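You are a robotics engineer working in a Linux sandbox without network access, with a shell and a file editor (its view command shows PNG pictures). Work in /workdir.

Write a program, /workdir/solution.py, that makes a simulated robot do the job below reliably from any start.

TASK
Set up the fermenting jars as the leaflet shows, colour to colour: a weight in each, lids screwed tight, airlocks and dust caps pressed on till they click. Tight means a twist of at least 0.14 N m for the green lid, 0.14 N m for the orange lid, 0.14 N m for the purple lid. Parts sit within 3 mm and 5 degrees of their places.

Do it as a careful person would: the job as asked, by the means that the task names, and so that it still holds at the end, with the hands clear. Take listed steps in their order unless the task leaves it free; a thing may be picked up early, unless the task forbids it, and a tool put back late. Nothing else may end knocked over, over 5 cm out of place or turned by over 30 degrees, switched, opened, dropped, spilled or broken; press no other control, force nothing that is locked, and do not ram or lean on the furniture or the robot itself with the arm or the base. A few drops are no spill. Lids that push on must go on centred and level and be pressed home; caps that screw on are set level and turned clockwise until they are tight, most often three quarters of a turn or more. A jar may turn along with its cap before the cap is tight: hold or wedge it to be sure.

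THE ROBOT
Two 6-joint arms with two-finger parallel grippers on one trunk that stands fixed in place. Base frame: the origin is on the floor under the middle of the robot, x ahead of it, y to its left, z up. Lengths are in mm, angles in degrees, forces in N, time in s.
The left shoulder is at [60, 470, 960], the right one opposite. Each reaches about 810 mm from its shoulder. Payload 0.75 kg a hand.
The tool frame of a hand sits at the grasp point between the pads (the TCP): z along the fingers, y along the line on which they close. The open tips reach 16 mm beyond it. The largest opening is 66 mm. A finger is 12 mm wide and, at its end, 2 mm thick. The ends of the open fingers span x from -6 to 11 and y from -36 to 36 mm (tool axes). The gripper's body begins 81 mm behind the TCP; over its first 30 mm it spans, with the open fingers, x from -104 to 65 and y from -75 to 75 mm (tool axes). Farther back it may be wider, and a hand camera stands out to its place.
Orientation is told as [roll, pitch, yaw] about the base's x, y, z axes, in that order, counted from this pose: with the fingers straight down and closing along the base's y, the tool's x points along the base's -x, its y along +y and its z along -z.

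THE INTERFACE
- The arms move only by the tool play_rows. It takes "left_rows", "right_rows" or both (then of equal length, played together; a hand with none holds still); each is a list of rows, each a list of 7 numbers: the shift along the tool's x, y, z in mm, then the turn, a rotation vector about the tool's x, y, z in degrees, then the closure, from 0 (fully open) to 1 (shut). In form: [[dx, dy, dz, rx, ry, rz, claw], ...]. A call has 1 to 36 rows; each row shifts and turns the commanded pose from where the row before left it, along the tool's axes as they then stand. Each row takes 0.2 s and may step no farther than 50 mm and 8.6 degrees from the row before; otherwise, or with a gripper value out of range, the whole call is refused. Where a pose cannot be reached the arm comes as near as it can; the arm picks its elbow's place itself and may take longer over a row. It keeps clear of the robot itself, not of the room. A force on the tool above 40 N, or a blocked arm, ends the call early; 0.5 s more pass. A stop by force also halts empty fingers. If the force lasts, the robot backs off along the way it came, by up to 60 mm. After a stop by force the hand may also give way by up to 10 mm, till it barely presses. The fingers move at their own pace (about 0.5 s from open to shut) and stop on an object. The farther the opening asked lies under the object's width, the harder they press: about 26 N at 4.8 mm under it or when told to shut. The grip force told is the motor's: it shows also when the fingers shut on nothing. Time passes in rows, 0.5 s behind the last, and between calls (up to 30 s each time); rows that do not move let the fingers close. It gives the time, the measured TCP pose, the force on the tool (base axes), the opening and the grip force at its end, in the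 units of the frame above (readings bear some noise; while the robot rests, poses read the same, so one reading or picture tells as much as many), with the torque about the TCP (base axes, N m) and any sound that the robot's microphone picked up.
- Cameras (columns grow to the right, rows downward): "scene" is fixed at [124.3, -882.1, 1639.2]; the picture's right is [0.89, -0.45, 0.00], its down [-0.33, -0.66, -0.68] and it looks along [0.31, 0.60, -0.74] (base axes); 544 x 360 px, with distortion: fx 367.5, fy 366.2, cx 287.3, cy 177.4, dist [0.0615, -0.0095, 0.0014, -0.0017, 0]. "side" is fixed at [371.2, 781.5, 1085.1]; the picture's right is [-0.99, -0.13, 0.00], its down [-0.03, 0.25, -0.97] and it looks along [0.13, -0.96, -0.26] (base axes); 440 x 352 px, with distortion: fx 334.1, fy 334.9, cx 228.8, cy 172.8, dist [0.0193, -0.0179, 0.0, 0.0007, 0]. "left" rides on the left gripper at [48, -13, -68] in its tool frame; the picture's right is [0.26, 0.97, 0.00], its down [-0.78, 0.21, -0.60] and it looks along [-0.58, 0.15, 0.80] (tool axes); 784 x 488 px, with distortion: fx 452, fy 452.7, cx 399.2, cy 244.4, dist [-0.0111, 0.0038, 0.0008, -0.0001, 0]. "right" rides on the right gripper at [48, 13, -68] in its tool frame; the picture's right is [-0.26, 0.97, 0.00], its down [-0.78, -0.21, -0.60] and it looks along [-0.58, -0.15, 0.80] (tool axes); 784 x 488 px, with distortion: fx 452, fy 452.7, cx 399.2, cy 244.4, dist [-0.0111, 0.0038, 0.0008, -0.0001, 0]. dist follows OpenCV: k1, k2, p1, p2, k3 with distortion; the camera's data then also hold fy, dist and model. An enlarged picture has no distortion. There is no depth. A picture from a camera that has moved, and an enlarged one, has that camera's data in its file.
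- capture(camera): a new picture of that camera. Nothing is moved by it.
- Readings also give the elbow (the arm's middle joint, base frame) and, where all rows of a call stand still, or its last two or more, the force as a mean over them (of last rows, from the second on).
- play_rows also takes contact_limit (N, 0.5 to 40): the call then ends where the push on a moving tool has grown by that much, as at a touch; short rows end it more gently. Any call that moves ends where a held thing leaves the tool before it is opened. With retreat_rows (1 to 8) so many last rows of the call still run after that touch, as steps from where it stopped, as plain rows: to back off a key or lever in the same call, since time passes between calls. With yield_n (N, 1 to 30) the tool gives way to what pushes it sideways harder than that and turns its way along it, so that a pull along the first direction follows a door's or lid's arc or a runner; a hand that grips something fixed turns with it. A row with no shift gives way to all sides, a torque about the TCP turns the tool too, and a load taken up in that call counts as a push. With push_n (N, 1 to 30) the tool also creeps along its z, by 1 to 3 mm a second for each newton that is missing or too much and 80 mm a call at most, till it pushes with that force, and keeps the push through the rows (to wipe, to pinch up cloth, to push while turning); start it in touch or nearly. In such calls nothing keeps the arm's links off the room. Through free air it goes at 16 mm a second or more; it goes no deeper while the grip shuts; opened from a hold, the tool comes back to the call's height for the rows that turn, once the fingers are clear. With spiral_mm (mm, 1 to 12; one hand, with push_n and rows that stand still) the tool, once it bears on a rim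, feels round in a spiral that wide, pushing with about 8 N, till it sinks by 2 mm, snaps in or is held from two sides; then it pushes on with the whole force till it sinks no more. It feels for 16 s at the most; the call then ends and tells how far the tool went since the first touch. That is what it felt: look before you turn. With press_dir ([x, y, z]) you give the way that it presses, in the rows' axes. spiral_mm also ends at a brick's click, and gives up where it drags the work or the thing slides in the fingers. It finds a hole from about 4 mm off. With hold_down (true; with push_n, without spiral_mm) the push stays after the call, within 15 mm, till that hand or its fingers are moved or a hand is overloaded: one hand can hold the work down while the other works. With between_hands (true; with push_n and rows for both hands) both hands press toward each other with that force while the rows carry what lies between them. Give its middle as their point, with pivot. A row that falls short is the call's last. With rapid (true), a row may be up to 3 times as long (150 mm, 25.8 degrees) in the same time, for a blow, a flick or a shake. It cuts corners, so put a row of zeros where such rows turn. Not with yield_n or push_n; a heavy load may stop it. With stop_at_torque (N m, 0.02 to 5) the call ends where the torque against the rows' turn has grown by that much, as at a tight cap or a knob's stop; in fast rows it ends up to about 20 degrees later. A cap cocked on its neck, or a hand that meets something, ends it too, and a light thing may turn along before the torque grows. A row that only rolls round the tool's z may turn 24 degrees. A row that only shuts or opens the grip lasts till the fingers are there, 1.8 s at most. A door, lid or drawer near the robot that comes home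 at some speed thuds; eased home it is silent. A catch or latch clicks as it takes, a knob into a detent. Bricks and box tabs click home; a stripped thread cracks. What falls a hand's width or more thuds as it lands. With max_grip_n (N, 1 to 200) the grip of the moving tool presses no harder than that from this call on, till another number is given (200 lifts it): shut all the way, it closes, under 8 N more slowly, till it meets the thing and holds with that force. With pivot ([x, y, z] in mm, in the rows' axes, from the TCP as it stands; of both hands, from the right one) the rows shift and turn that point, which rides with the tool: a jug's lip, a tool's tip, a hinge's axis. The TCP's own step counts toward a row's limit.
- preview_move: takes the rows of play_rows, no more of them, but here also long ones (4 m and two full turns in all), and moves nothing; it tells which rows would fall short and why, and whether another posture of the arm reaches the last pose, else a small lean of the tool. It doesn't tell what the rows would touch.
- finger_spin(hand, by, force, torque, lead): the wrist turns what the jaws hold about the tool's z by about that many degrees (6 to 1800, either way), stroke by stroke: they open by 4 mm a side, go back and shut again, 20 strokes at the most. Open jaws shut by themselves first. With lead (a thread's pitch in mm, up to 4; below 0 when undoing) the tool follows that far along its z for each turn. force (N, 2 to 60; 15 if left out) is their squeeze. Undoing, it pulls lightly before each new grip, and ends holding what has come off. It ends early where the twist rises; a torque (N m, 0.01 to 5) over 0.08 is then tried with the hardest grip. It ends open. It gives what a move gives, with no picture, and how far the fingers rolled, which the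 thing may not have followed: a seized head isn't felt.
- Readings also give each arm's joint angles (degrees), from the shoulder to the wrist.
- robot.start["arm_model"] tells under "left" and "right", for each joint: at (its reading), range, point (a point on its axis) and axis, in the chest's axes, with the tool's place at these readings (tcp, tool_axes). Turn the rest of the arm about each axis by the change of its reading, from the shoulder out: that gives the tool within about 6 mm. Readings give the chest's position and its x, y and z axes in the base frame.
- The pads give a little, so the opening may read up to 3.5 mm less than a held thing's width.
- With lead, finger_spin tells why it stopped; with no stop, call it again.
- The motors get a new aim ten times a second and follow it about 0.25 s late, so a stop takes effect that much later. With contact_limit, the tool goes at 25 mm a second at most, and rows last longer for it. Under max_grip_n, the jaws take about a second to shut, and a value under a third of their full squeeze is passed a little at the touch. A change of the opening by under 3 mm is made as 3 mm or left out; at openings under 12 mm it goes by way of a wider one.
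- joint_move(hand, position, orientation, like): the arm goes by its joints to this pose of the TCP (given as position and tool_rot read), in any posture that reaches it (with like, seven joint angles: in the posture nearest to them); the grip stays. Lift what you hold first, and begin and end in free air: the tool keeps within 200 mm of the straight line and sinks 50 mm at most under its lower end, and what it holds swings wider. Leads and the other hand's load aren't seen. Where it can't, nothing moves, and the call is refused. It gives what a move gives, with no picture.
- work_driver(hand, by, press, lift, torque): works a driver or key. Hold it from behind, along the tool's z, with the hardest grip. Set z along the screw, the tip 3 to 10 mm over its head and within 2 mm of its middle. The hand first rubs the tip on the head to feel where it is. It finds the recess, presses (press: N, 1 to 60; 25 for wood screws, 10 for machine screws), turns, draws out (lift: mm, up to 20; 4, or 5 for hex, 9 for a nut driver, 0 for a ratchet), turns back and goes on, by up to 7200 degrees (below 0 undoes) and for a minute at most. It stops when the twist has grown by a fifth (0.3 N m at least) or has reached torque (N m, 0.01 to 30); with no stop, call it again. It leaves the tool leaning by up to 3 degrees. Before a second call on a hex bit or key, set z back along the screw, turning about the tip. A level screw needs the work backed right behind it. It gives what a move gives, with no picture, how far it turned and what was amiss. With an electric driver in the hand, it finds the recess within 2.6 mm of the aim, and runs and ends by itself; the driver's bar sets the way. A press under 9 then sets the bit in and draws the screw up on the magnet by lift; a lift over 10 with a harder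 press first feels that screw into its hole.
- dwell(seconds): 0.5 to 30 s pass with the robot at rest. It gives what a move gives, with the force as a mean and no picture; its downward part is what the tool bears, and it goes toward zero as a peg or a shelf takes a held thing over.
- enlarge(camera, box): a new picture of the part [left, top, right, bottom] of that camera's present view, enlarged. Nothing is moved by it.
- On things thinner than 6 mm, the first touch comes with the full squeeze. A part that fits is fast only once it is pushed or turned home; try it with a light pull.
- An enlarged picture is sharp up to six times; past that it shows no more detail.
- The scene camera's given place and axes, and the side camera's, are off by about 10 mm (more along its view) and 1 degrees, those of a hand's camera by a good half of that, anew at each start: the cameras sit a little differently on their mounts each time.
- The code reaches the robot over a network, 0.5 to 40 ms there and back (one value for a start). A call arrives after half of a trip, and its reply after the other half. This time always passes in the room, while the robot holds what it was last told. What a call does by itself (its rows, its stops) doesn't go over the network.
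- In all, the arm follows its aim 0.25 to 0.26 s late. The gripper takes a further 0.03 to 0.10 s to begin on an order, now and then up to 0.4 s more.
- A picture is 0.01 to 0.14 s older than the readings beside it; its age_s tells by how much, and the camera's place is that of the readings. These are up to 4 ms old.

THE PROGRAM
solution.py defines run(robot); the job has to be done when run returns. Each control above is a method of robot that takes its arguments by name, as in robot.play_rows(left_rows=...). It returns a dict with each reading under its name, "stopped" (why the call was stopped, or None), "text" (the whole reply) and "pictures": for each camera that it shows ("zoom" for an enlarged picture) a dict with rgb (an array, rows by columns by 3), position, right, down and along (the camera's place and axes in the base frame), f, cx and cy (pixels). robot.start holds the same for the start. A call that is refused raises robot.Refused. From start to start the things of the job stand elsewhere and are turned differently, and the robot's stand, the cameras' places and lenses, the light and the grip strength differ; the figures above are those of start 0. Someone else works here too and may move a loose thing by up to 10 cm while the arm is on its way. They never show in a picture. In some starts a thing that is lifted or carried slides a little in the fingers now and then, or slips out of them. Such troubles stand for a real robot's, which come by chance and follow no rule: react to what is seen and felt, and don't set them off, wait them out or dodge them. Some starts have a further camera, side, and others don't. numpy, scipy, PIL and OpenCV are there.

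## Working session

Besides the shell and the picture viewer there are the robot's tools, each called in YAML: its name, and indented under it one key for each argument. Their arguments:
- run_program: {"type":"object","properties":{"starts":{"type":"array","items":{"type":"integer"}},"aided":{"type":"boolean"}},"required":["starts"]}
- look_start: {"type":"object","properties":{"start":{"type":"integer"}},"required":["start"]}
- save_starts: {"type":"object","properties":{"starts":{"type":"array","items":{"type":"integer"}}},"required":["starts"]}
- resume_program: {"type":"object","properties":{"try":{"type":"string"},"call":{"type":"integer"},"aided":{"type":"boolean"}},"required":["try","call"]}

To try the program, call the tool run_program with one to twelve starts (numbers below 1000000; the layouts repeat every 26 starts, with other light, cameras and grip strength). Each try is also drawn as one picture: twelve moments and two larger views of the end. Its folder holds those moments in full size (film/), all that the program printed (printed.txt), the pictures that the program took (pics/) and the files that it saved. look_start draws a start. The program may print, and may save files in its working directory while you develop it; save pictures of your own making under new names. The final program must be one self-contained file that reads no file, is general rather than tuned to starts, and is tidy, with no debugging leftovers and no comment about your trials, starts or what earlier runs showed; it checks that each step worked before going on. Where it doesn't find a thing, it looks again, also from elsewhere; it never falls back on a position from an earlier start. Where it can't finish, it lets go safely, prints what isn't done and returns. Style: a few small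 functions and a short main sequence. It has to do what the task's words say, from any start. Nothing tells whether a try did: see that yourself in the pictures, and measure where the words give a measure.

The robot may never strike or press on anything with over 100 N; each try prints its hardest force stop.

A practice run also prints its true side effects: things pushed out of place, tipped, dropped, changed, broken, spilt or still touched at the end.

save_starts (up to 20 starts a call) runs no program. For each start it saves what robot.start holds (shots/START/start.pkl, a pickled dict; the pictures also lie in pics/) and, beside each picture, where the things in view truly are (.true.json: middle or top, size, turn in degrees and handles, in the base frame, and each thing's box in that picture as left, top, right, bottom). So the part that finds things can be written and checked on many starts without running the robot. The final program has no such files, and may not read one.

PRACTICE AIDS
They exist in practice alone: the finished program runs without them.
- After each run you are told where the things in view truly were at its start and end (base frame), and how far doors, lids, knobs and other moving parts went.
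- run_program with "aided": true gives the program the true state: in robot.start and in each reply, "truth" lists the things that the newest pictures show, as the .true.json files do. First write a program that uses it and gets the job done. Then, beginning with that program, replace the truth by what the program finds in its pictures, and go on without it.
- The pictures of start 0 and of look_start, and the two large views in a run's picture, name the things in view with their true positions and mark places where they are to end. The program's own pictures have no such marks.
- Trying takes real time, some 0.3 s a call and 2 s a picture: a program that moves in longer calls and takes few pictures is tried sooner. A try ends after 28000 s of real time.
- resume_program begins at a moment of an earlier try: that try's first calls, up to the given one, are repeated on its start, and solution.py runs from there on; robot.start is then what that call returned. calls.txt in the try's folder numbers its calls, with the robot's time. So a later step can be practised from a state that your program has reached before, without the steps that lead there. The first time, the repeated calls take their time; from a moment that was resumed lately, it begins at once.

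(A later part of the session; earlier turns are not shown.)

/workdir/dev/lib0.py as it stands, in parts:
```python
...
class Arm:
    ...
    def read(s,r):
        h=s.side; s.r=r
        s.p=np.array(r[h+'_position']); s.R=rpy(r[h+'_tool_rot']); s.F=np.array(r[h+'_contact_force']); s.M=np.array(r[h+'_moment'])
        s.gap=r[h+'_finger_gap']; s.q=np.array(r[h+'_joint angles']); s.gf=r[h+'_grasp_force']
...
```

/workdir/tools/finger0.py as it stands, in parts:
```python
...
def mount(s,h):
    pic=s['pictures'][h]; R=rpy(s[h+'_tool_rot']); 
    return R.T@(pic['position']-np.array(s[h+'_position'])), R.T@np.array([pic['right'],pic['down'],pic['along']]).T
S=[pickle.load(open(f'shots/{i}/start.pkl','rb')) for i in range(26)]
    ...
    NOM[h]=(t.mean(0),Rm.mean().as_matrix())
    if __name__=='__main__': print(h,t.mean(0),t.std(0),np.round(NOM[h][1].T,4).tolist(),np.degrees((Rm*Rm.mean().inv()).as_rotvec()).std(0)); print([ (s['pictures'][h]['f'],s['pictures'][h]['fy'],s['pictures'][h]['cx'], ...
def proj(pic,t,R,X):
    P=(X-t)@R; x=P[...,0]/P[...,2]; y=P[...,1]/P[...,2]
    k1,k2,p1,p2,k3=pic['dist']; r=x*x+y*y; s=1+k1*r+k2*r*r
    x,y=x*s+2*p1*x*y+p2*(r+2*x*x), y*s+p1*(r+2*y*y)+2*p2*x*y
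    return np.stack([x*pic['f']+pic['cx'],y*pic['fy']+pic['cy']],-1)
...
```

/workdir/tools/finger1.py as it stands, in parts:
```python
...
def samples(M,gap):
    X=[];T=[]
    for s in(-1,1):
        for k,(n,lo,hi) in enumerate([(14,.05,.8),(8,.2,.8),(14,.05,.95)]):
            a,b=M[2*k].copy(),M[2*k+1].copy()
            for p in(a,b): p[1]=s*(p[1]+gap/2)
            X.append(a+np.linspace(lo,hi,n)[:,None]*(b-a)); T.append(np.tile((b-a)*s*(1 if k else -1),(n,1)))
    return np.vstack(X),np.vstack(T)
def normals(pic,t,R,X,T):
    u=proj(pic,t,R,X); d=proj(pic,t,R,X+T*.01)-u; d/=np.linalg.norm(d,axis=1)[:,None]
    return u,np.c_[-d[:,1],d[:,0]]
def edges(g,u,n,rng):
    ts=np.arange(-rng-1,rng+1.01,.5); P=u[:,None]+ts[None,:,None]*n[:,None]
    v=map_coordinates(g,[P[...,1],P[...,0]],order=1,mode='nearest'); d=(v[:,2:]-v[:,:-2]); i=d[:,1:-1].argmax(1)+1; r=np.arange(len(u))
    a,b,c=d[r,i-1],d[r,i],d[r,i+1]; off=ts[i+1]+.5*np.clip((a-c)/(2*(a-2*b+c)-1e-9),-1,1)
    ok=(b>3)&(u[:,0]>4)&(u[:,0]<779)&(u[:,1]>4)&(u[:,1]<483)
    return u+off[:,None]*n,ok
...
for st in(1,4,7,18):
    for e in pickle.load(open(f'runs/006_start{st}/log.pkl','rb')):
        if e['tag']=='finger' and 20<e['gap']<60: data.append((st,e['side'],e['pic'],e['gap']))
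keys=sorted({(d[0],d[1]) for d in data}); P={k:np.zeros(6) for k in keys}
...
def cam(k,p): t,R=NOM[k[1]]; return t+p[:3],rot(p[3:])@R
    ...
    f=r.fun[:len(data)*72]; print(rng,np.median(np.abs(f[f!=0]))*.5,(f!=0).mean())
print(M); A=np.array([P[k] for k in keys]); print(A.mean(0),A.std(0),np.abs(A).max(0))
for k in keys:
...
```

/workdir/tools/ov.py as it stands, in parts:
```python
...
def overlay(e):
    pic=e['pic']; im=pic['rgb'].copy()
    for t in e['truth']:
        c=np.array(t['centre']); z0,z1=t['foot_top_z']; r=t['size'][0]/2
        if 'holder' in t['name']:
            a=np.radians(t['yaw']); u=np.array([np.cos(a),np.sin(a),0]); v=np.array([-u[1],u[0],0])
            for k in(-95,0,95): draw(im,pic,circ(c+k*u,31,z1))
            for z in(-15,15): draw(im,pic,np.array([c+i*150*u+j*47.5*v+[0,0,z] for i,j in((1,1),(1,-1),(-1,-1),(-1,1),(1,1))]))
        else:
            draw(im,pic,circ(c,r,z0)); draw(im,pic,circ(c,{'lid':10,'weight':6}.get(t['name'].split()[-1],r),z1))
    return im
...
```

View /workdir/tmp/s.png

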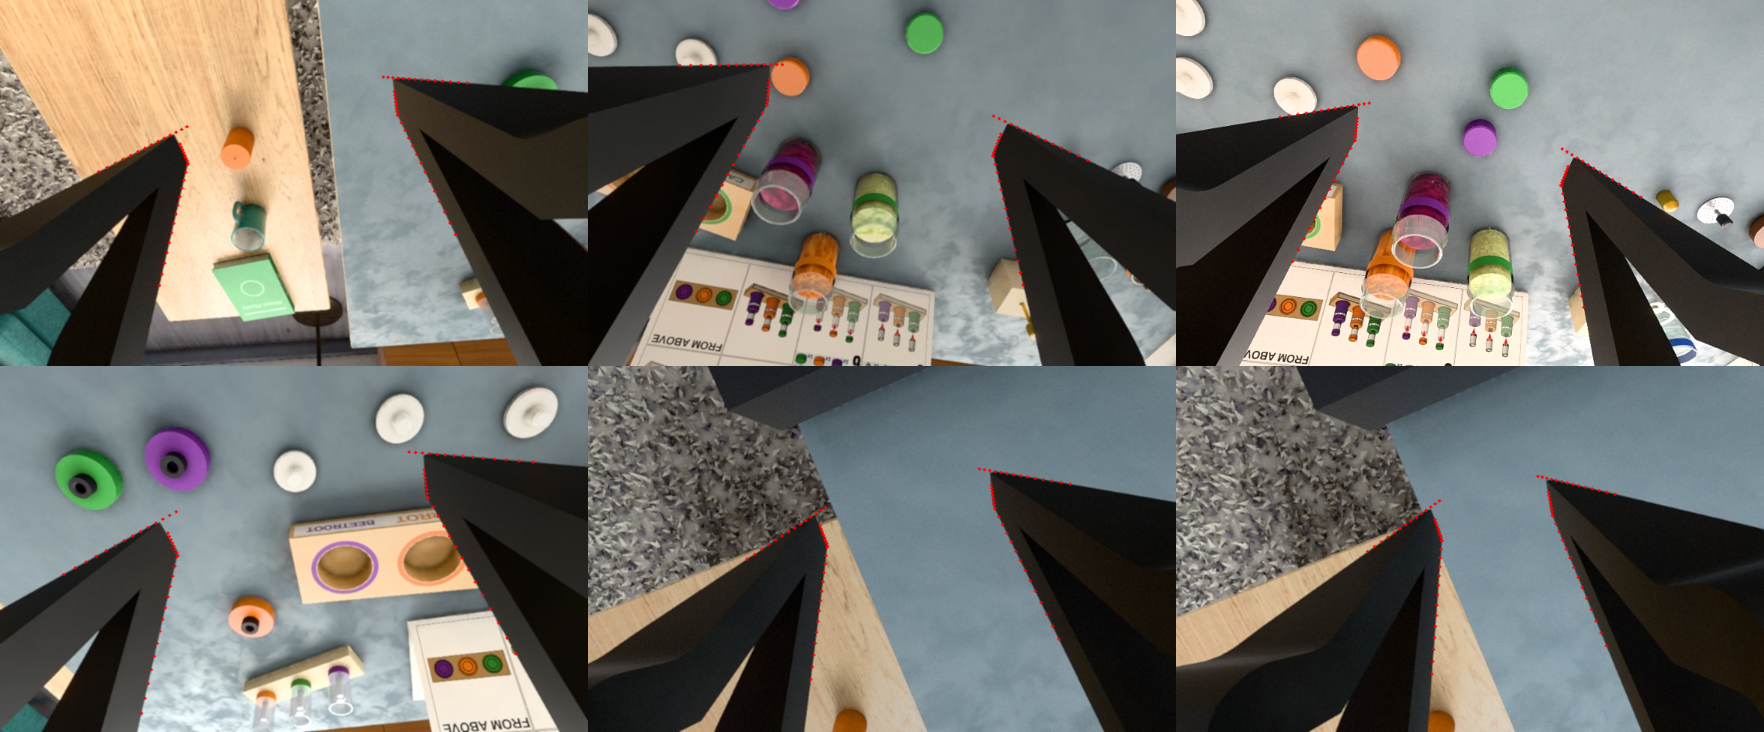

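```bash
cd /workdir; python3 - <<'E'
s=open('tools/finger1.py').read()
a=s.index("free=["); b=s.index("print(M); A=")
s=s[:a]+'''
def build(m):
    xa,xb,y0,z0,yo,xo,yb,xi,yi=m
    return np.array([[xa,y0+yo,z0],[xo,yb,-14],[xa,y0,z0],[xb,y0,z0],[xb,y0,z0],[xi,yi,-24]])
m0=np.array([5,-5.6,0,16,1.2,15,8,-12,0]); m=m0.copy(); ms=np.array([2,2,1,.3,1,5,5,5,2]); M=build(m)
for rng in(20,12,8,5,4,3,3,2,2):
  obs=[]
  for d,g in zip(data,G):
        X,T=samples(M,d[3]); u,n=normals(d[2],*cam(d[:2],P[d[:2]]),X,T); e,ok=edges(g,u,n,rng); obs.append((e,n,ok))
  for it in range(3):
    N=9+6*len(keys); H=np.zeros((N,N)); g_=np.zeros(N); f=[]
    for d,(e,n,ok) in zip(data,obs):
        k=d[:2]; i=keys.index(k); x=np.r_[m,P[k]]
        fn=lambda x:((proj(d[2],*cam(k,x[9:]),samples(build(x[:9]),d[3])[0])-e)*n).sum(1)*ok/.5
        r=fn(x); J=np.array([(fn(x+1e-4*v)-r)/1e-4 for v in np.eye(15)]).T; w=1/(1+(r/rng*2)**2); f.append(r)
        idx=np.r_[0:9,9+6*i:15+6*i]; H[np.ix_(idx,idx)]+=J.T@(J*w[:,None]); g_[idx]+=J.T@(w*r)
    sig=np.r_[ms,np.tile([4.5,4.5,4.5,.6,.6,.6],len(keys))]; x=np.r_[m-m0,np.concatenate([P[k] for k in keys])]
    dx=-np.linalg.solve(H+np.diag(sig**-2.),g_+x/sig**2); m=m+dx[:9]; M=build(m)
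    for i,k in enumerate(keys): P[k]=P[k]+dx[9+6*i:15+6*i]
  f=np.concatenate(f); print(rng,np.median(np.abs(f[f!=0]))*.5,(f!=0).mean(),m)
'''+s[b:]
open('tools/finger1.py','w').write(s)
E
time python3 tools/finger1.py
```

```text
20 0.19504155705104378 0.9893790849673203 [  7.54  -2.48   0.07  15.18   1.38  14.05  13.53 -15.7    3.52]
12 0.14740936265177973 0.980187908496732 [  7.43  -2.45   0.01  15.92   1.92  13.55  14.98 -16.55   3.91]
8 0.13513662722056285 0.9769199346405228 [  7.4   -2.45   0.    15.93   1.98  13.51  15.02 -16.6    3.93]
5 0.12379675088455673 0.9750816993464052 [  7.42  -2.43  -0.    15.93   1.99  13.53  15.03 -16.6    3.94]
4 0.11813241031989 0.9742647058823529 [  7.43  -2.43  -0.    15.92   2.    13.55  15.01 -16.6    3.95]
3 0.11759639191832318 0.9736519607843137 [  7.44  -2.42  -0.01  15.92   2.02  13.56  15.01 -16.61   3.95]
3 0.11692509482177141 0.9738562091503268 [  7.43  -2.43  -0.01  15.92   2.03  13.56  15.   -16.61   3.95]
2 0.11163552746692601 0.9726307189542484 [  7.43  -2.43  -0.01  15.92   2.06  13.57  15.   -16.63   3.97]
2 0.11195479991559355 0.9724264705882353 [  7.42  -2.43  -0.01  15.92   2.07  13.57  14.99 -16.63   3.96]
[[  7.42   2.06  15.92]
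 [ 13.57  14.99 -14.  ]
 [  7.42  -0.01  15.92]
 [ -2.43  -0.01  15.92]
 [ -2.43  -0.01  15.92]
 [-16.63   3.96 -24.  ]]
[-0.45  1.23  0.24  0.02 -0.02  0.36] [5.01 3.42 7.01 0.33 0.41 0.76] [10.96  7.33 12.83  0.71  1.08  2.56]
(1, 'left') [-6.21  1.3  -3.13 -0.32  0.08  0.58]
(1, 'right') [ 2.78 -3.23 -0.5   0.25  0.34  0.67]
(4, 'left') [ 5.88  0.18 -6.07 -0.61  0.6  -0.23]
(4, 'right') [ 0.57 -3.49 -5.23  0.11 -0.5  -0.1 ]
(7, 'left') [ 3.48  0.75 -5.09 -0.5  -0.12 -0.1 ]
(7, 'right') [-5.27  0.72 10.25 -0.36  0.11  0.49]
(18, 'left') [ 1.68  0.61  2.47 -0.28  0.39 -0.03]
(18, 'right') [-7.64 -2.69 -1.04 -0.37 -1.08 -0.06]
[-0.    0.05 -0.    0.    0.01 -0.01  0.01  0.03 -0.03 -0.01 -0.02 -0.03 -0.03 -0.03 -0.    0.    0.02  0.01  0.    0.    0.    0.    0.   -0.01 -0.06 -0.04
 -0.02 -0.02 -0.02  0.01 -0.   -0.01  0.01  0.02 -0.01  0.01 -0.01 -0.01 -0.03 -0.03 -0.02  0.01  0.01  0.01  0.02  0.04  0.02 -0.02 -0.01 -0.01  0.06  0.09
  0.06  0.01  0.03  0.   -0.05 -0.07  0.01 -0.02 -0.03 -0.02 -0.02  0.01 -0.01  0.   -0.   -0.01  0.03  0.01  0.   -0.05]
real	0m28.262s
user	0m26.428s
sys	0m2.023s
```

```bash
cd /workdir
cat > dev/vis0.py <<'E'
import numpy as np, cv2
from scipy.spatial.transform import Rotation
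from scipy.ndimage import map_coordinates
np.set_printoptions(precision=2,suppress=True,linewidth=200)
def rot(v): return Rotation.from_rotvec(np.radians(v)).as_matrix()
def rotvec(R): return np.degrees(Rotation.from_matrix(R).as_rotvec())
def frame(p=(0,0,0),R=np.eye(3)):
    T=np.eye(4); T[:3,:3]=R; T[:3,3]=p; return T
def inv(T): return frame(-T[:3,:3].T@T[:3,3],T[:3,:3].T)
def apply(T,X): return X@T[:3,:3].T+T[:3,3]
def nudge(T,x): return frame(T[:3,3]+x[:3],rot(x[3:])@T[:3,:3])
R0=np.diag([-1.,1.,-1.])
def mount(side):
    s=1 if side=='left' else -1
    R=np.array([[.256*s,.9667,0],[-.7757,.2055*s,-.5967],[-.5768,.1527*s,.8024]]).T
    return frame([47.55,-12.46*s,-68.07],Rotation.from_matrix(R).as_matrix())
SIG=dict(green=np.array([-.5,1,-.5]),purple=np.array([.5,-1,.5]),orange=np.array([.6,0,-.6]),white=np.array([.6,.2,-.1]),light=np.ones(3)/3,
  cabbage=np.array([.3,.7,-1]),beet=np.array([1,-1,0.]),carrot=np.array([.6,0,-.6]),wood=np.array([1,0,-1.]))
class View:
    def __init__(s,pic):
        s.pic=pic; s.rgb=cv2.GaussianBlur(pic['rgb'].astype(np.float32),(0,0),.8)
        s.T=frame(pic['position'],Rotation.from_matrix(np.array([pic['right'],pic['down'],pic['along']]).T).as_matrix())
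        s.free=np.ones(s.rgb.shape[:2],np.uint8); s.grads={}
    def px(s,P):
        pic=s.pic; z=np.maximum(P[...,2],1); x=P[...,0]/z; y=P[...,1]/z
        k1,k2,p1,p2=pic.get('dist',np.zeros(5))[:4]; r=np.minimum(x*x+y*y,3); k=1+k1*r+k2*r*r
        x,y=x*k+2*p1*x*y+p2*(r+2*x*x),y*k+p1*(r+2*y*y)+2*p2*x*y
        return np.stack([x*pic['f']+pic['cx'],y*pic.get('fy',pic['f'])+pic['cy']],-1)
    def seen(s,u):
        h,w=s.free.shape; x=np.round(u[...,0]).astype(int); y=np.round(u[...,1]).astype(int)
        return (x>2)&(y>2)&(x<w-3)&(y<h-3)&(s.free[y.clip(0,h-1),x.clip(0,w-1)]>0)
    def hide_fingers(s,M,gap):
        for k in(-1,1):
            X=np.array([[7.4,0,16],[-2.4,0,16],[7.4,2.1,16],[-2.4,2.1,16],[-21,4,-36],[-21,28,-36],[13.6,15,-14],[17,30,-18],[22,36,-36],[22,4,-36]])
            X=np.c_[X[:,0],k*(X[:,1]+gap/2),X[:,2]]
            hull=cv2.convexHull(np.int32(s.px(apply(inv(M),X)).clip(-3000,3000))); cv2.fillPoly(s.free,[hull],0); cv2.polylines(s.free,[hull],True,0,9)
# an edge set: rows of point(3), tangent(3), outward(3), signal(3)
def pack(X,T,O,sig): return np.hstack([X,*[np.broadcast_to(a,X.shape) for a in(T,O,sig)]])
def arc(c,r,z,part,sig,n=24,at=(0,0),trim=.12):
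    d=c[:2]-at; b=np.arctan2(d[1],d[0]); al=np.arccos(min(r/np.hypot(*d),1))
    lo,hi=dict(near=(-al+trim,al-trim),far=(al+trim,2*np.pi-al-trim),all=(0,2*np.pi))[part]
    if hi<=lo: return np.zeros((0,12))
    n=max(2,int(n*(hi-lo)/np.pi)); a=b+lo+(hi-lo)*(np.arange(n)+.5)/n; e=np.c_[np.cos(a),np.sin(a),0*a]
    return pack(e*r+[*at,z],np.cross([0,0,1],e),e,sig)
def flanks(c,r,z0,z1,sig,n=4):
    if np.hypot(*c[:2])<r*1.3: return np.zeros((0,12))
    b=np.arctan2(c[1],c[0]); al=np.arccos(r/np.hypot(*c[:2])); a=np.repeat([b-al,b+al],n); e=np.c_[np.cos(a),np.sin(a),0*a]
    return pack(e*r+np.outer(np.tile(z0+(z1-z0)*(np.arange(n)+.5)/n,2),[0,0,1]),[0,0,1],e,sig)
def line(a,b,out,sig,n=12):
    a,b=np.array(a,float),np.array(b,float); return pack(a+np.outer((np.arange(n)+.5)/n,b-a),b-a,out,sig)
def drum(c,r,z0,z1,sig,n=24,m=3,rt=None):
    return np.vstack([arc(c,rt or r,z1,'far' if c[2]>z1 else 'near',sig,n),arc(c,r,z0,'near' if c[2]>z0 else 'far',sig,n),flanks(c,r,z0,z1,sig,m)])
def clear_of(E,c,r,z0,z1):
    X=E[:,:3]; t=np.linspace(0,1,60)[1:,None,None]**3; P=X+t*(c-X)
    return E[~((np.hypot(P[...,0],P[...,1])<r)&(P[...,2]>z0)&(P[...,2]<z1)).any(0)]
D=dict(lid_r=30,lid_h=17,gr_r=11.5,gr_h=28,cap_r=19.5,cap_h=16.5,cap_tr=18,cap_th=18,w_r=21,w_h=5.5,w_tr=19.5,w_th=7,pitch=95,ring_o=37,ring_i=31.8,
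  band_r=30.2,band0=52,band1=68,veg_r=26,veg0=4,veg1=80,col_r=16,col0=16,col1=24,wb_r=20,wb_z=0,holder_h=30,lid_b=0,lid_br=30)
def lid(c,col):
    s=SIG[col]
    rim=clear_of(np.vstack([arc(c,D['lid_r'],D['lid_h'],'far',s),arc(c,D['lid_br'],D['lid_b'],'near',s),flanks(c,D['lid_r'],0,D['lid_h'],s,3),arc(c,D['lid_r'],D['lid_h'],'near',SIG['light']*.7)]),c,D['gr_r']+1.5,D['lid_h'],D['gr_h']+1.5)
    return np.vstack([rim,drum(c,D['gr_r'],D['lid_h'],D['gr_h'],-s,14,2)])
def cap(c,col):
    s=SIG[col]; el=np.arctan2(c[2]-18,np.hypot(*c[:2]))
    far=(D['cap_r'],D['cap_h']) if el>np.pi/4 else (D['cap_tr'],D['cap_th'])
    return np.vstack([arc(c,*far,'far',s),arc(c,D['cap_r'],0,'near',s),flanks(c,D['cap_r'],0,D['cap_h'],s,3)])
def weight(c,col=None):
    s=SIG['white']; el=np.arctan2(c[2]-7,np.hypot(*c[:2]))
    far=(D['w_r'],D['w_h']) if el>np.pi/4 else (D['w_tr'],D['w_th'])
    return clear_of(np.vstack([arc(c,*far,'far',s),arc(c,D['wb_r'],D['wb_z'],'near',s)]),c,9,6,28)
def holder(c,col=None):
    E=[]; h=D['holder_h']
    for k,col in enumerate(('green','orange','purple')):
        at=np.array([(k-1)*D['pitch'],0]); s=SIG[col] if col!='orange' else np.array([1,-1.3,.3])*1.5
        E.append(arc(c,D['ring_o'],h,'all',s,14,at))
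    w=SIG['wood']
    for sx in(-1,1):
        z=0 if c[0]*sx>150 else h; 
        if z: E.append(line([sx*150,-45,z],[sx*150,45,z],[sx,0,0],w,8))
        z=0 if c[1]*sx>47.5 else h
        if z: E.append(line([-145,sx*47.5,z],[145,sx*47.5,z],[0,sx,0],w,20))
    return np.vstack(E)
VEG=dict(green='cabbage',orange='carrot',purple='beet')
def jar(c,col):
    s=SIG[VEG[col]]; b=dict(green=np.array([-1,.8,0.]),purple=np.array([-.3,-.5,1.]),orange=SIG['orange'])[col]
    E=[flanks(c,D['veg_r'],D['veg0'],D['band0']-14,s,6),arc(c,D['veg_r'],D['veg0'],'near',s,16),arc(c,D['veg_r'],D['veg1'],'far' if c[2]>D['veg1'] else 'near',s,16),flanks(c,D['band_r'],D['band0'],D['band1'],b,4)]
    if col!='orange': E+=[arc(c,D['band_r'],D['band0'],'near',b if c[2]>D['band0'] else -b,20),arc(c,D['band_r'],D['band1'],'near',-b if c[2]>D['band1'] else b,20)]
    return np.vstack(E)
def airlock(c,col):
    s=SIG[col] if col!='orange' else np.array([1,-1.,0])
    return np.vstack([arc(c,D['col_r'],D['col0'],'near',s,16),flanks(c,D['col_r'],D['col0'],D['col1'],s,3),arc(c,D['col_r'],D['col1'],'near',-s,16),arc(c,D['col_r'],D['col1'],'far',s,10)])
def fingers(gap):
    E=[]
    for k in(-1,1):
        f=lambda x,y,z:[x,k*(y+gap/2),z]; s=-SIG['light']
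        E+=[line(f(7.7,2.7,14.4),f(12.3,12.4,-8),[1,0,0],s,12),line(f(5.6,0,15.92),f(-.6,0,15.92),[0,-k,0],s,8),line(f(-3.1,.2,13.9),f(-15.9,3.76,-22),[-1,-k,0],s,12)]
    return np.vstack(E)
def place(view,T,E):
    """T: thing in camera frame -> pixels, outward normals"""
    u=view.px(apply(T,E[:,:3])); d=view.px(apply(T,E[:,:3]+E[:,3:6]*1e-3))-u; o=view.px(apply(T,E[:,:3]+E[:,6:9]*1e-3))-u
    n=np.c_[-d[:,1],d[:,0]]; n/=np.linalg.norm(n,axis=1)[:,None]+1e-12
    return u,n*np.sign((n*o).sum(1))[:,None]
def measure(view,T,E,reach,floor=2.):
    u,n=place(view,T,E); ts=np.arange(-reach-1.5,reach+1.6,.5); P=(u[:,None]+ts[None,:,None]*n[:,None]).astype(np.float32)
    v=(cv2.remap(view.rgb,P[...,0],P[...,1],cv2.INTER_LINEAR,borderMode=cv2.BORDER_REPLICATE)*E[:,None,9:]).sum(2)
    d=(v[:,:-4]-v[:,4:])/2; ts=ts[2:-2]; i=(d*(1-.4*np.abs(ts)/reach))[:,1:-1].argmax(1)+1; k=np.arange(len(u))
    a,b,c=d[k,i-1],d[k,i],d[k,i+1]; off=ts[i]+.5*np.clip((a-c)/(2*(a-2*b+c)-1e-9),-1,1); e=u+off[:,None]*n
    vis=view.seen(u)&(apply(T,E[:,:3])[:,2]>10)
    return e,n,np.clip(b/floor-.7,0,1)*(vis&view.seen(e)),vis
def slide(view,T,E,reach):
    u,n=place(view,T,E); vis=view.seen(u)
    if vis.sum()<10: return np.zeros(2),0
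    u,n,S=u[vis],n[vis],E[vis,9:]
    if 'g' not in view.grads:
        im=cv2.GaussianBlur(view.rgb,(0,0),3); view.grads['g']=np.stack([cv2.Sobel(im,-1,1,0),cv2.Sobel(im,-1,0,1)],-1)/8*view.free[...,None,None]
    G=view.grads['g']; h,w=view.free.shape; r=np.arange(-reach,reach+1,3); sh=np.stack(np.meshgrid(r,r),-1).reshape(-1,2)
    U=np.round(u[None]+sh[:,None]).astype(int); g=G[U[...,1].clip(0,h-1),U[...,0].clip(0,w-1)]
    sc=(np.clip(-np.einsum('skcd,kc,kd->sk',g,S,n)/4,-.5,1)*view.seen(U)).mean(1); return sh[sc.argmax()],sc.max()
def solve(f,x,sigma,scale,its=3):
    for _ in range(its):
        r,w=f(x); J=np.array([(f(x+1e-3*v)[0]-r)/1e-3 for v in np.eye(len(x))]).T; w=w/(1+(r/scale)**2)/max(scale/2,.5)**2
        H=J.T@(J*w[:,None])+np.diag(np.array(sigma,float)**-2); x=x-np.linalg.solve(H,J.T@(w*r)+x/np.array(sigma,float)**2)
    return x,H
def shape_of(t):
    n=t['name']; col={'cabbage':'green','carrot':'orange','beetroot':'purple'}.get(n.split()[0],n.split()[0])
    f={'holder':holder,'jar':jar,'weight':weight,'lid':lid,'airlock':airlock,'cap':cap}[n.split()[-1]]
    return f,col,frame([*t['centre'][:2],t['foot_top_z'][0]],rot([0,0,t['yaw']]))
def draw(im,view,T,E,col=(255,0,0)):
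    if len(E)==0: return
    u,n=place(view,T,E)
    for p,v in zip(u,view.seen(u)&(apply(T,E[:,:3])[:,2]>10)):
        if v: cv2.circle(im,tuple(np.int32(p*16)),18,col,-1,cv2.LINE_AA,4)
E
cat > tools/pnp.py <<'E'
import sys,pickle,glob; sys.path.insert(0,'/workdir/dev')
from vis0 import *
def fit_mount(view,side,gap):
    M0=mount(side); E=fingers(gap); u,n=place(view,inv(M0),E)
    g=cv2.GaussianBlur(np.minimum(view.rgb.mean(2),110),(0,0),4); gx,gy=cv2.Sobel(g,-1,1,0),cv2.Sobel(g,-1,0,1)
    S=np.stack(np.meshgrid(*[np.arange(-15,15.1,1.5)]*3),-1).reshape(-1,3)
    U=np.round(view.px(apply(inv(M0),E[None,:,:3]-S[:,None]))).astype(int); x=U[...,0].clip(0,783); y=U[...,1].clip(0,487)
    x=np.r_[S[(gx[y,x]*n[:,0]+gy[y,x]*n[:,1]).mean(1).argmax()],0,0,0]
    for reach in(12,6,3,2):
        e,n,w,vis=measure(view,inv(nudge(M0,x)),E,reach)
        x,H=solve(lambda x:(((view.px(apply(inv(nudge(M0,x)),E[:,:3]))-e)*n).sum(1),w),x,[6,6,8,.6,.6,.6],reach/3)
    return nudge(M0,x),x
def fit_cam(view,things,T0):
    items=[]
    for f,col,W in things:
        C=inv(T0)@W; c=inv(C)[:3,3]
        if np.linalg.norm(c)>560 or C[2,3]<40: continue
        E=f(c,col); u,_=place(view,C,E)
        if view.seen(u).mean()<.25: continue
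        items.append((f,col,W))
    # rotation search
    cands=[]
    for f,col,W in items:
        if f in(airlock,): continue
        C=inv(T0)@W; E=f(inv(C)[:3,3],col); sh,sc=slide(view,C,E,75); X=apply(W,E[:,:3]).mean(0)
        if sc>.3: cands.append((X,view.px(apply(inv(T0),X))+sh,sc))
    if len(cands)<2: return None
    X=np.array([c[0] for c in cands]); U=np.array([c[1] for c in cands]); w=np.repeat([c[2] for c in cands],2); x=np.zeros(6)
    for sc in(40,20,10,6): x,_=solve(lambda x:((view.px(apply(inv(nudge(T0,x)),X))-U).ravel(),w*3),x,[10,10,10,4,4,4],sc)
    for reach in(16,10,6,4,3,2):
        T=nudge(T0,x); obs=[]
        for f,col,W in items:
            C=inv(T)@W; E=f(inv(C)[:3,3],col); e,n,w,vis=measure(view,C,E,reach); obs.append((apply(W,E[:,:3]),e,n,w,vis))
        X,e,n,w,vis=[np.concatenate(a) for a in zip(*obs)]
        fn=lambda x:(((view.px(apply(inv(nudge(T0,x)),X))-e)*n).sum(1),w)
        x,H=solve(fn,x,[20,20,20,6,6,6],reach/3)
    r,_=fn(x); return nudge(T0,x),x,((np.abs(r)<1.5)*(w>0)).sum()/vis.sum(),items,np.sqrt(np.diag(np.linalg.inv(H)))
def load(run):
    out=[]; Ms={}
    L=pickle.load(open(run+'/log.pkl','rb'))
    for side in('left','right'):
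        xs=[fit_mount(View(e['pic']),side,e['gap'])[1] for e in L if e['side']==side and e['tag']=='cal'][:6]
        Ms[side]=nudge(mount(side),np.median(xs,0)); print(side,np.median(xs,0),np.std(xs,0))
    for e in L:
        if e['tag']!='cal': continue
        v=View(e['pic']); M=Ms[e['side']]; v.hide_fingers(M,e['gap']); T0=frame(e['p'],e['R'])@M
        r=fit_cam(v,[shape_of(t) for t in e['truth']],T0); out.append((e,v,M,r))
    return out
if __name__=='__main__':
    out=load(sys.argv[1]); ims=[]
    for e,v,M,r in out:
        im=e['pic']['rgb'].copy()
        if r:
            T,x,q,items,sd=r; tool=T@inv(M); print(e['side'][0],e['q'][[0,1,3,4,5,6]],'dp',tool[:3,3]-e['p'],'dr',x[3:],'dr_tool',e['R'].T@x[3:],round(q,2),len(items))
            for f,col,W in items: C=inv(T)@W; draw(im,v,C,f(inv(C)[:3,3],col))
        ims.append(im)
    ims=[ims[int(i)] for i in sys.argv[2].split(',')]
    cv2.imwrite('/workdir/tmp/s.png',np.vstack([np.hstack(ims[i:i+2]) for i in range(0,len(ims),2)])[:,:,::-1])
E
time python3 tools/pnp.py runs/006_start7 1,7,16,21,25,28
```

```text
left [ 3.63  0.67 -5.24 -0.51 -0.21 -0.08] [0.06 0.06 0.07 0.02 0.05 0.02]
right [-5.17  0.84 10.08 -0.31  0.03  0.53] [0.04 0.04 0.02 0.02 0.03 0.01]
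r [ 13.1  -2.9 125.2   1.   58.2  -1. ] dp [-0.09 -3.26 -0.09] dr [0.16 2.22 0.05] dr_tool [-0.68  2.12 -0.02] 0.97 3
r [ 37.    7.3 112.2   0.1  60.4   0. ] dp [ 0.54 -4.26 -0.68] dr [-1.25  1.65  0.23] dr_tool [ 0.01  2.07 -0.22] 0.91 7
r [38.2 22.2 96.4  0.1 61.4 39.9] dp [ 0.23 -4.37 -1.18] dr [-1.22  1.58  0.2 ] dr_tool [ 1.26  1.54 -0.2 ] 0.9 5
r [ 38.3  22.5  95.9   0.   61.3 -39.8] dp [-0.4  -5.15 -0.24] dr [-1.5   1.37 -0.15] dr_tool [-1.03  1.75  0.15] 0.8 7
r [47.1 32.7 72.5 -0.2 75.  -0.3] dp [-0.04 -4.77 -2.53] dr [-1.62  0.89 -0.11] dr_tool [0.44 1.8  0.11] 0.77 7
r [51.6 29.  86.   0.  50.9 -0.3] dp [ 2.04 -4.55 -2.9 ] dr [-1.98  1.32 -0.04] dr_tool [ 0.19  2.37 -0.01] 0.69 7
r [39.4 34.7 73.1  0.1 72.4 19.6] dp [ 0.04 -4.64 -0.87] dr [-1.08  1.67  0.03] dr_tool [ 0.46  1.94 -0.03] 0.88 5
r [ 37.3  38.4  62.6   0.2  79.  -20.1] dp [ 0.75 -3.58 -1.51] dr [-1.34  1.51  0.05] dr_tool [-0.54  1.95 -0.04] 0.68 5
r [30.4 40.5 62.8  0.2 76.8 -0.5] dp [ 0.63 -2.41 -0.46] dr [-1.3   2.06 -0.12] dr_tool [0.07 2.44 0.13] 0.97 3
r [30.4 40.9 62.1  0.1 77.1 59.5] dp [ 0.96 -1.56 -0.9 ] dr [-1.22  2.01 -0.14] dr_tool [2.04 1.16 0.14] 0.93 6
r [ 30.4  41.1  61.8   0.2  77.  -60. ] dp [ 0.53 -3.92 -1.92] dr [-1.09  1.38  0.2 ] dr_tool [-1.38  1.08 -0.19] 0.9 7
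r [ 29.7   7.1 127.9   0.5   0.7  -0.6] dp [ 1.37 -0.59 -4.15] dr [-1.13  2.14  0.16] dr_tool [-0.17  2.42 -0.06] 0.82 7
r [ 26.7   1.4 132.4   1.2  16.4  -1.2] dp [-0.22 -3.23 -2.46] dr [-0.83  2.1   0.32] dr_tool [-0.33  2.25 -0.17] 0.94 5
r [ 23.5  29.5  63.2   0.2 108.5  -0.4] dp [ 0.78 -2.13  1.72] dr [-0.79  1.97 -0.02] dr_tool [-0.08  2.12  0.01] 0.97 5
r [ 23.8  42.6  35.8   0.3 102.3  -0.3] dp [ 0.96 -0.45 -0.42] dr [-1.21  2.29 -0.09] dr_tool [0.17 2.59 0.11] 0.93 4
r [ 31.6   4.2 137.1   1.   23.7  -1.6] dp [ 0.42 -3.83 -2.09] dr [-1.02  1.79  0.32] dr_tool [-0.17  2.06 -0.28] 0.84 7
l [ 46.    9.7 109.6   0.   60.7   0.5] dp [-0.27 -3.76 -2.45] dr [-0.59 -2.74 -1.84] dr_tool [-1.54 -2.35  1.84] 0.85 8
l [51.3 26.2 84.  -0.2 69.7  0.1] dp [-2.43 -6.23 -0.87] dr [-0.25 -3.06 -1.46] dr_tool [-2.23 -2.12  1.45] 0.84 9
l [51.8 28.  84.1 -0.1 67.4 39.6] dp [-2.08 -5.68 -0.94] dr [-0.66 -2.79 -1.58] dr_tool [ 0.07 -2.86  1.59] 0.83 6
l [ 51.8  28.   84.4  -0.3  67.3 -29.5] dp [ 1.21 -5.87 -0.92] dr [-0.27 -1.92 -1.61] dr_tool [-1.86 -0.56  1.61] 0.91 6
l [51.2 40.7 58.3 -0.1 80.9 19.7] dp [-2.69 -6.86 -1.74] dr [-0.22 -3.26 -0.99] dr_tool [-1.51 -2.9   0.99] 0.88 5
l [35.3 26.  81.7  0.1 73.   0. ] dp [-0.11 -6.58 -2.4 ] dr [ 1.18 -2.91 -1.25] dr_tool [-2.65 -1.7   1.22] 0.82 4
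l [31.8 34.2 62.4  0.1 83.6 -0.1] dp [-1.23 -1.02 -5.94] dr [-0.25 -3.78 -1.36] dr_tool [-1.78 -3.35  1.37] 0.84 4
l [31.7 34.4 62.1  0.1 83.7 39.7] dp [-4.18 -4.99 -6.33] dr [ 0.63 -4.75 -0.87] dr_tool [ 0.03 -4.79  0.86] 0.88 3
l [40.8 23.3 88.  -0.1 49.8  0.5] dp [-3.55 -4.8  -2.2 ] dr [-0.41 -3.5  -1.95] dr_tool [-1.22 -2.93  2.48] 0.79 6
l [ 49.4   6.9 124.4  -0.2  19.   -0.1] dp [-6.61 -8.27  1.87] dr [-0.65 -2.68 -2.34] dr_tool [-0.26 -2.24  2.83] 0.88 8
l [49.  40.9 57.  -4.4 62.7 12.1] dp [-4.97 -8.89  0.11] dr [-0.28 -3.27 -0.93] dr_tool [-1.39 -2.74  1.47] 0.75 5
l [ 40.5  30.4  60.2  -0.1 104.9   0.3] dp [-1.93 -3.7  -5.62] dr [ 0.2  -3.6  -0.59] dr_tool [-2.54 -2.62 -0.1 ] 0.86 6
l [24.6 39.9 53.   0.4 77.4 -0.2] dp [-10.13  -0.98  -9.43] dr [-0.89 -3.36  2.61] dr_tool [-1.03 -3.44 -2.45] 0.68 3
l [ 52.4  21.8 108.2  -0.3  40.4   0.3] dp [-4.93 -7.09  0.27] dr [-0.39 -2.77 -2.14] dr_tool [-1.57 -2.02  2.43] 0.92 8
real	0m17.134s
user	0m15.280s
sys	0m1.738s
```

View /workdir/tmp/s.png

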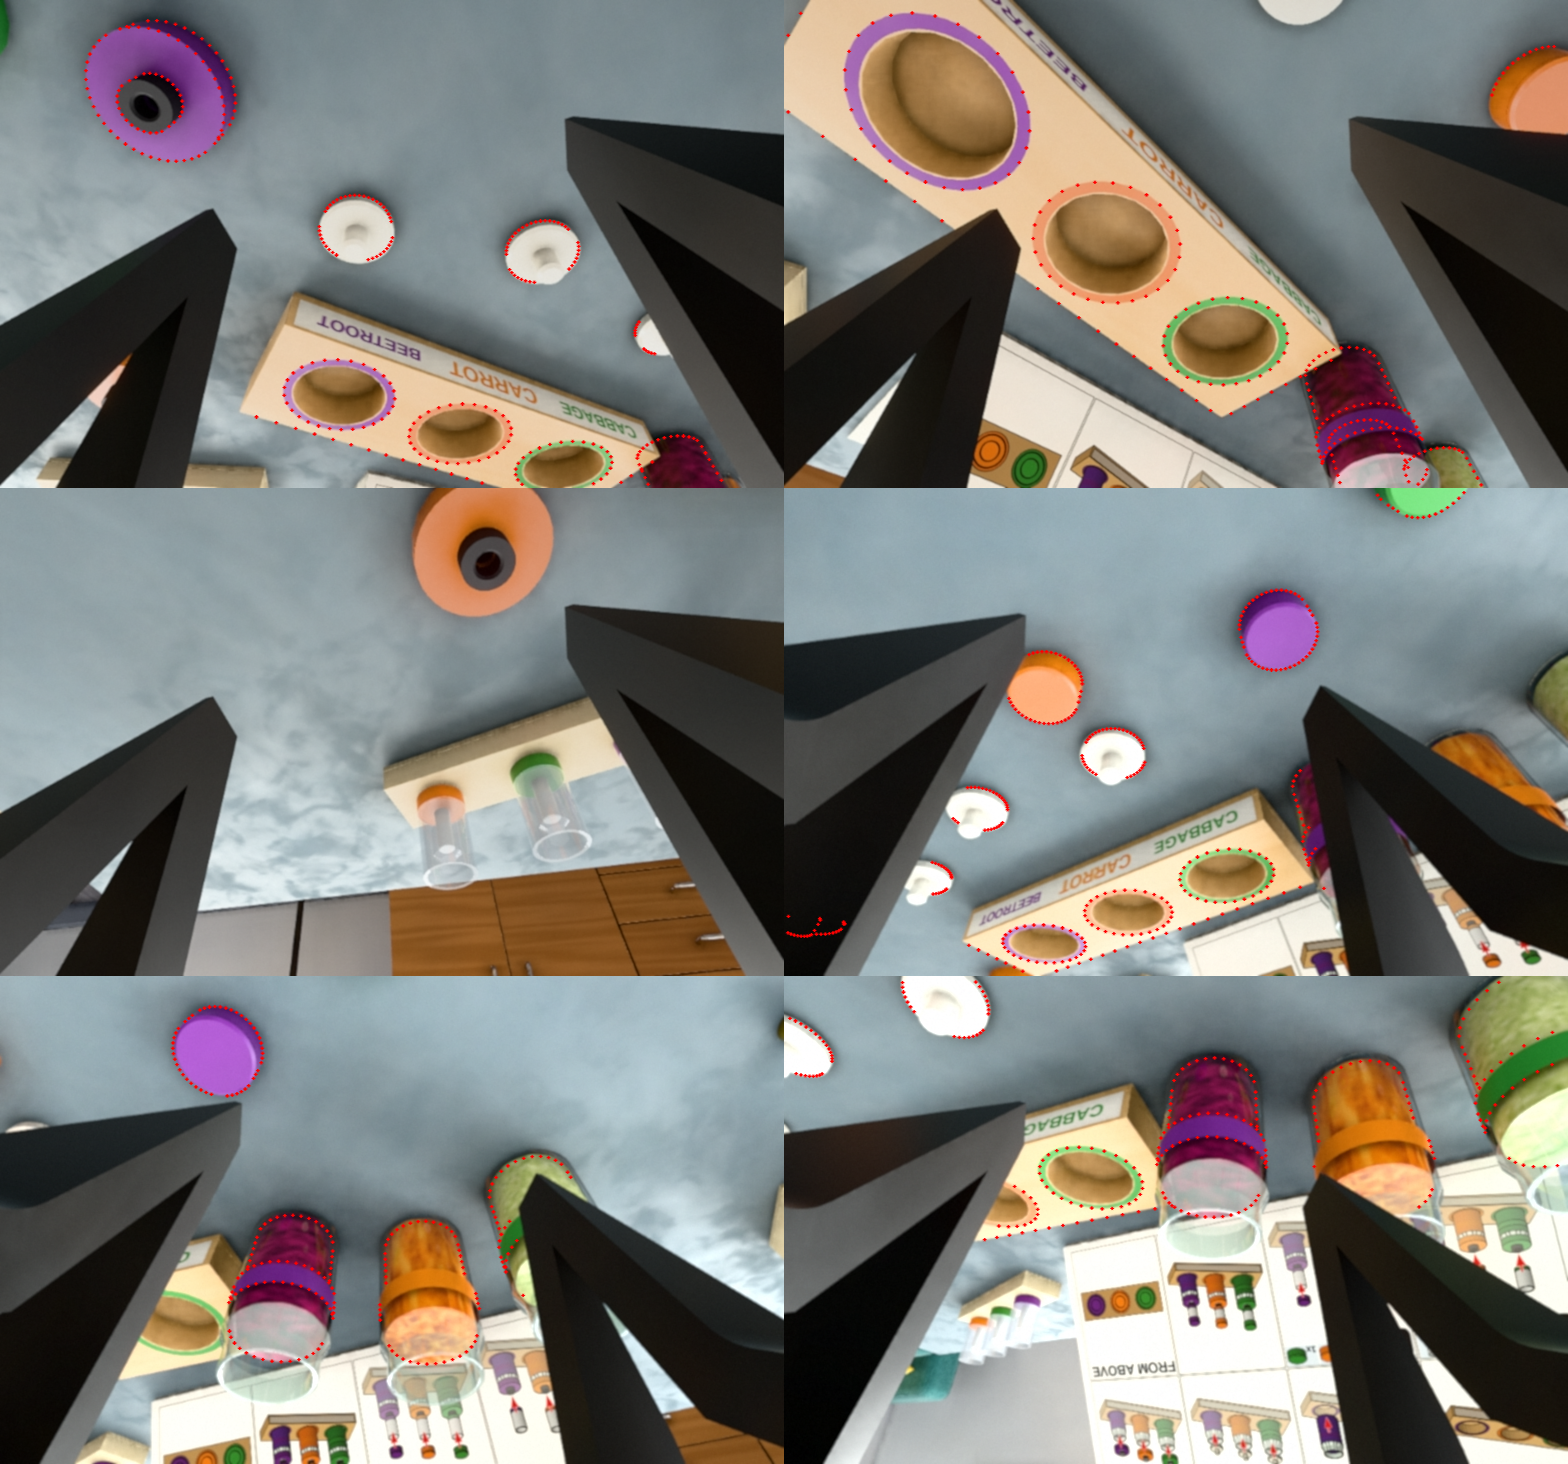

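```bash
cd /workdir; cat > tools/ba.py <<'E'
import sys; sys.path.insert(0,'/workdir/tools')
from pnp import *
runs=sys.argv[1:]
views=[]; objs={}
for ri,run in enumerate(runs):
    for e,v,M,r in load(run):
        if not r or r[2]<.55: continue
        v.grads={}; v.pic={k:a for k,a in v.pic.items() if k!='rgb'}; e={k:a for k,a in e.items() if k!='pic'}
        its=[]
        for f,col,W in r[3]:
            key=(ri,f.__name__,col,int(W[0,3]),int(W[1,3])); objs.setdefault(key,[W,np.zeros(3),len(objs)]); its.append((f,col,key))
        views.append(dict(e=e,v=v,M=M,T0=frame(e['p'],e['R'])@M,x=r[1].copy(),its=its,run=ri))
KEYS=dict(lid=['lid_r','lid_h','gr_r','gr_h','lid_br'],cap=['cap_r','cap_h','cap_tr'],weight=['w_r','w_h','w_tr','wb_r'],holder=['pitch','ring_o'],jar=['band_r','band0','band1','veg_r','veg0','veg1'],airlock=['col_r','col0','col1'])
names=[k for a in KEYS.values() for k in a]; nd=len(names); no=len(objs)*3; N=nd+no+6*len(views)
def Wof(key,o): W=objs[key][0]; return nudge(W,np.array([o[0],o[1],0,0,0,o[2]]))
for reach in(6,5,4,3,3,2,2):
    H=np.zeros((N,N)); g=np.zeros(N); stat={}
    for vi,V in enumerate(views):
        v=V['v']
        for f,col,key in V['its']:
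            o=objs[key][1]; C=inv(nudge(V['T0'],V['x']))@Wof(key,o); c=inv(C)[:3,3]; E=f(c,col); e,n,w,vis=measure(v,C,E,reach)
            fn=lambda x,o,E:((v.px(apply(inv(nudge(V['T0'],x))@Wof(key,o),E[:,:3]))-e)*n).sum(1)
            r=fn(V['x'],o,E); 
            if (np.abs(r)<2)[vis&(w>0)].sum()<.5*vis.sum() and reach<4: continue
            J=[(fn(V['x']+1e-3*a,o,E)-r)/1e-3 for a in np.eye(6)]+[(fn(V['x'],o+1e-3*a,E)-r)/1e-3 for a in np.eye(3)]
            for k in KEYS[f.__name__]:
                D[k]+=1e-3; E2=f(c,col); D[k]-=1e-3; J.append((fn(V['x'],o,E2)-r)/1e-3 if E2.shape==E.shape else 0*r)
            J=np.array(J).T; idx=np.r_[nd+no+6*vi+np.arange(6),nd+3*objs[key][2]+np.arange(3),[names.index(k) for k in KEYS[f.__name__]]]
            w2=w/(1+(r/(reach/4))**2)/.5**2; H[np.ix_(idx,idx)]+=J.T@(J*w2[:,None]); g[idx]+=J.T@(w2*r); stat.setdefault((f.__name__,col),[]).extend(np.abs(r[w>0]))
    x=np.r_[np.zeros(nd),np.concatenate([o[1] for o in objs.values()]),np.concatenate([V['x'] for V in views])]
    sig=np.r_[np.full(nd,2.),np.tile([.15,.15,.2],len(objs)),np.tile([20,20,20,6,6,6],len(views))]
    Hh=H+np.diag(sig**-2); dx=-np.linalg.solve(Hh,g+x/sig**2)
    for k,d in zip(names,dx): D[k]+=d
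    for o in objs.values(): o[1]+=dx[nd+3*o[2]:nd+3*o[2]+3]
    for vi,V in enumerate(views): V['x']+=dx[nd+no+6*vi:nd+no+6*vi+6]
print({k:round(float(D[k]),2) for k in names}); print({k:round(float(np.median(a)),2) for k,a in stat.items()})
Cv=np.linalg.inv(Hh)
out=[dict(e=V['e'],M=V['M'],T=nudge(V['T0'],V['x']),run=V['run'],cov=Cv[nd+no+6*vi:nd+no+6*vi+6,nd+no+6*vi:nd+no+6*vi+6]) for vi,V in enumerate(views)]
pickle.dump(out,open('/workdir/tmp/ba.pkl','wb'))
E
time python3 tools/ba.py runs/006_start1 runs/006_start4 runs/006_start7 runs/006_start18
```

```text
left [-6.19  1.27 -3.04 -0.32  0.03  0.6 ] [0.04 0.04 0.03 0.02 0.03 0.01]
right [ 2.79 -3.03 -0.55  0.34  0.3   0.73] [0.04 0.08 0.04 0.03 0.04 0.02]
left [ 6.12  0.07 -6.11 -0.63  0.45 -0.24] [0.02 0.05 0.01 0.03 0.02 0.01]
right [ 0.63 -3.33 -5.26  0.18 -0.58 -0.04] [0.08 0.05 0.06 0.03 0.06 0.01]
left [ 3.63  0.67 -5.24 -0.51 -0.21 -0.08] [0.06 0.06 0.07 0.02 0.05 0.02]
right [-5.17  0.84 10.08 -0.31  0.03  0.53] [0.04 0.04 0.02 0.02 0.03 0.01]
left [ 1.87  0.44  2.59 -0.35  0.2  -0.06] [0.04 0.08 0.03 0.04 0.03 0.03]
right [-7.64 -2.57 -1.19 -0.31 -1.09 -0.01] [0.04 0.05 0.02 0.02 0.03 0.01]
{'lid_r': 30.07, 'lid_h': 16.24, 'gr_r': 11.27, 'gr_h': 27.66, 'lid_br': 29.91, 'cap_r': 19.48, 'cap_h': 16.35, 'cap_tr': 17.99, 'w_r': 21.36, 'w_h': 6.6, 'w_tr': 21.01, 'wb_r': 20.25, 'pitch': 95.0, 'ring_o': 37.29, 'band_r': 30.18, 'band0': 55.75, 'band1': 70.05, 'veg_r': 26.59, 'veg0': 4.64, 'veg1': 82.15, 'col_r': 15.68, 'col0': 15.6, 'col1': 25.35}
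{('lid', 'green'): 0.16, ('airlock', 'green'): 0.28, ('lid', 'orange'): 0.19, ('airlock', 'orange'): 0.24, ('airlock', 'purple'): 0.29, ('holder', 'jar'): 0.16, ('weight', 'pickle'): 0.28, ('lid', 'purple'): 0.21, ('cap', 'orange'): 0.19, ('cap', 'purple'): 0.19, ('jar', 'green'): 0.34, ('jar', 'orange'): 0.3, ('jar', 'purple'): 0.29, ('cap', 'green'): 0.11}
real	1m35.342s
user	1m33.236s
sys	0m2.374s
```

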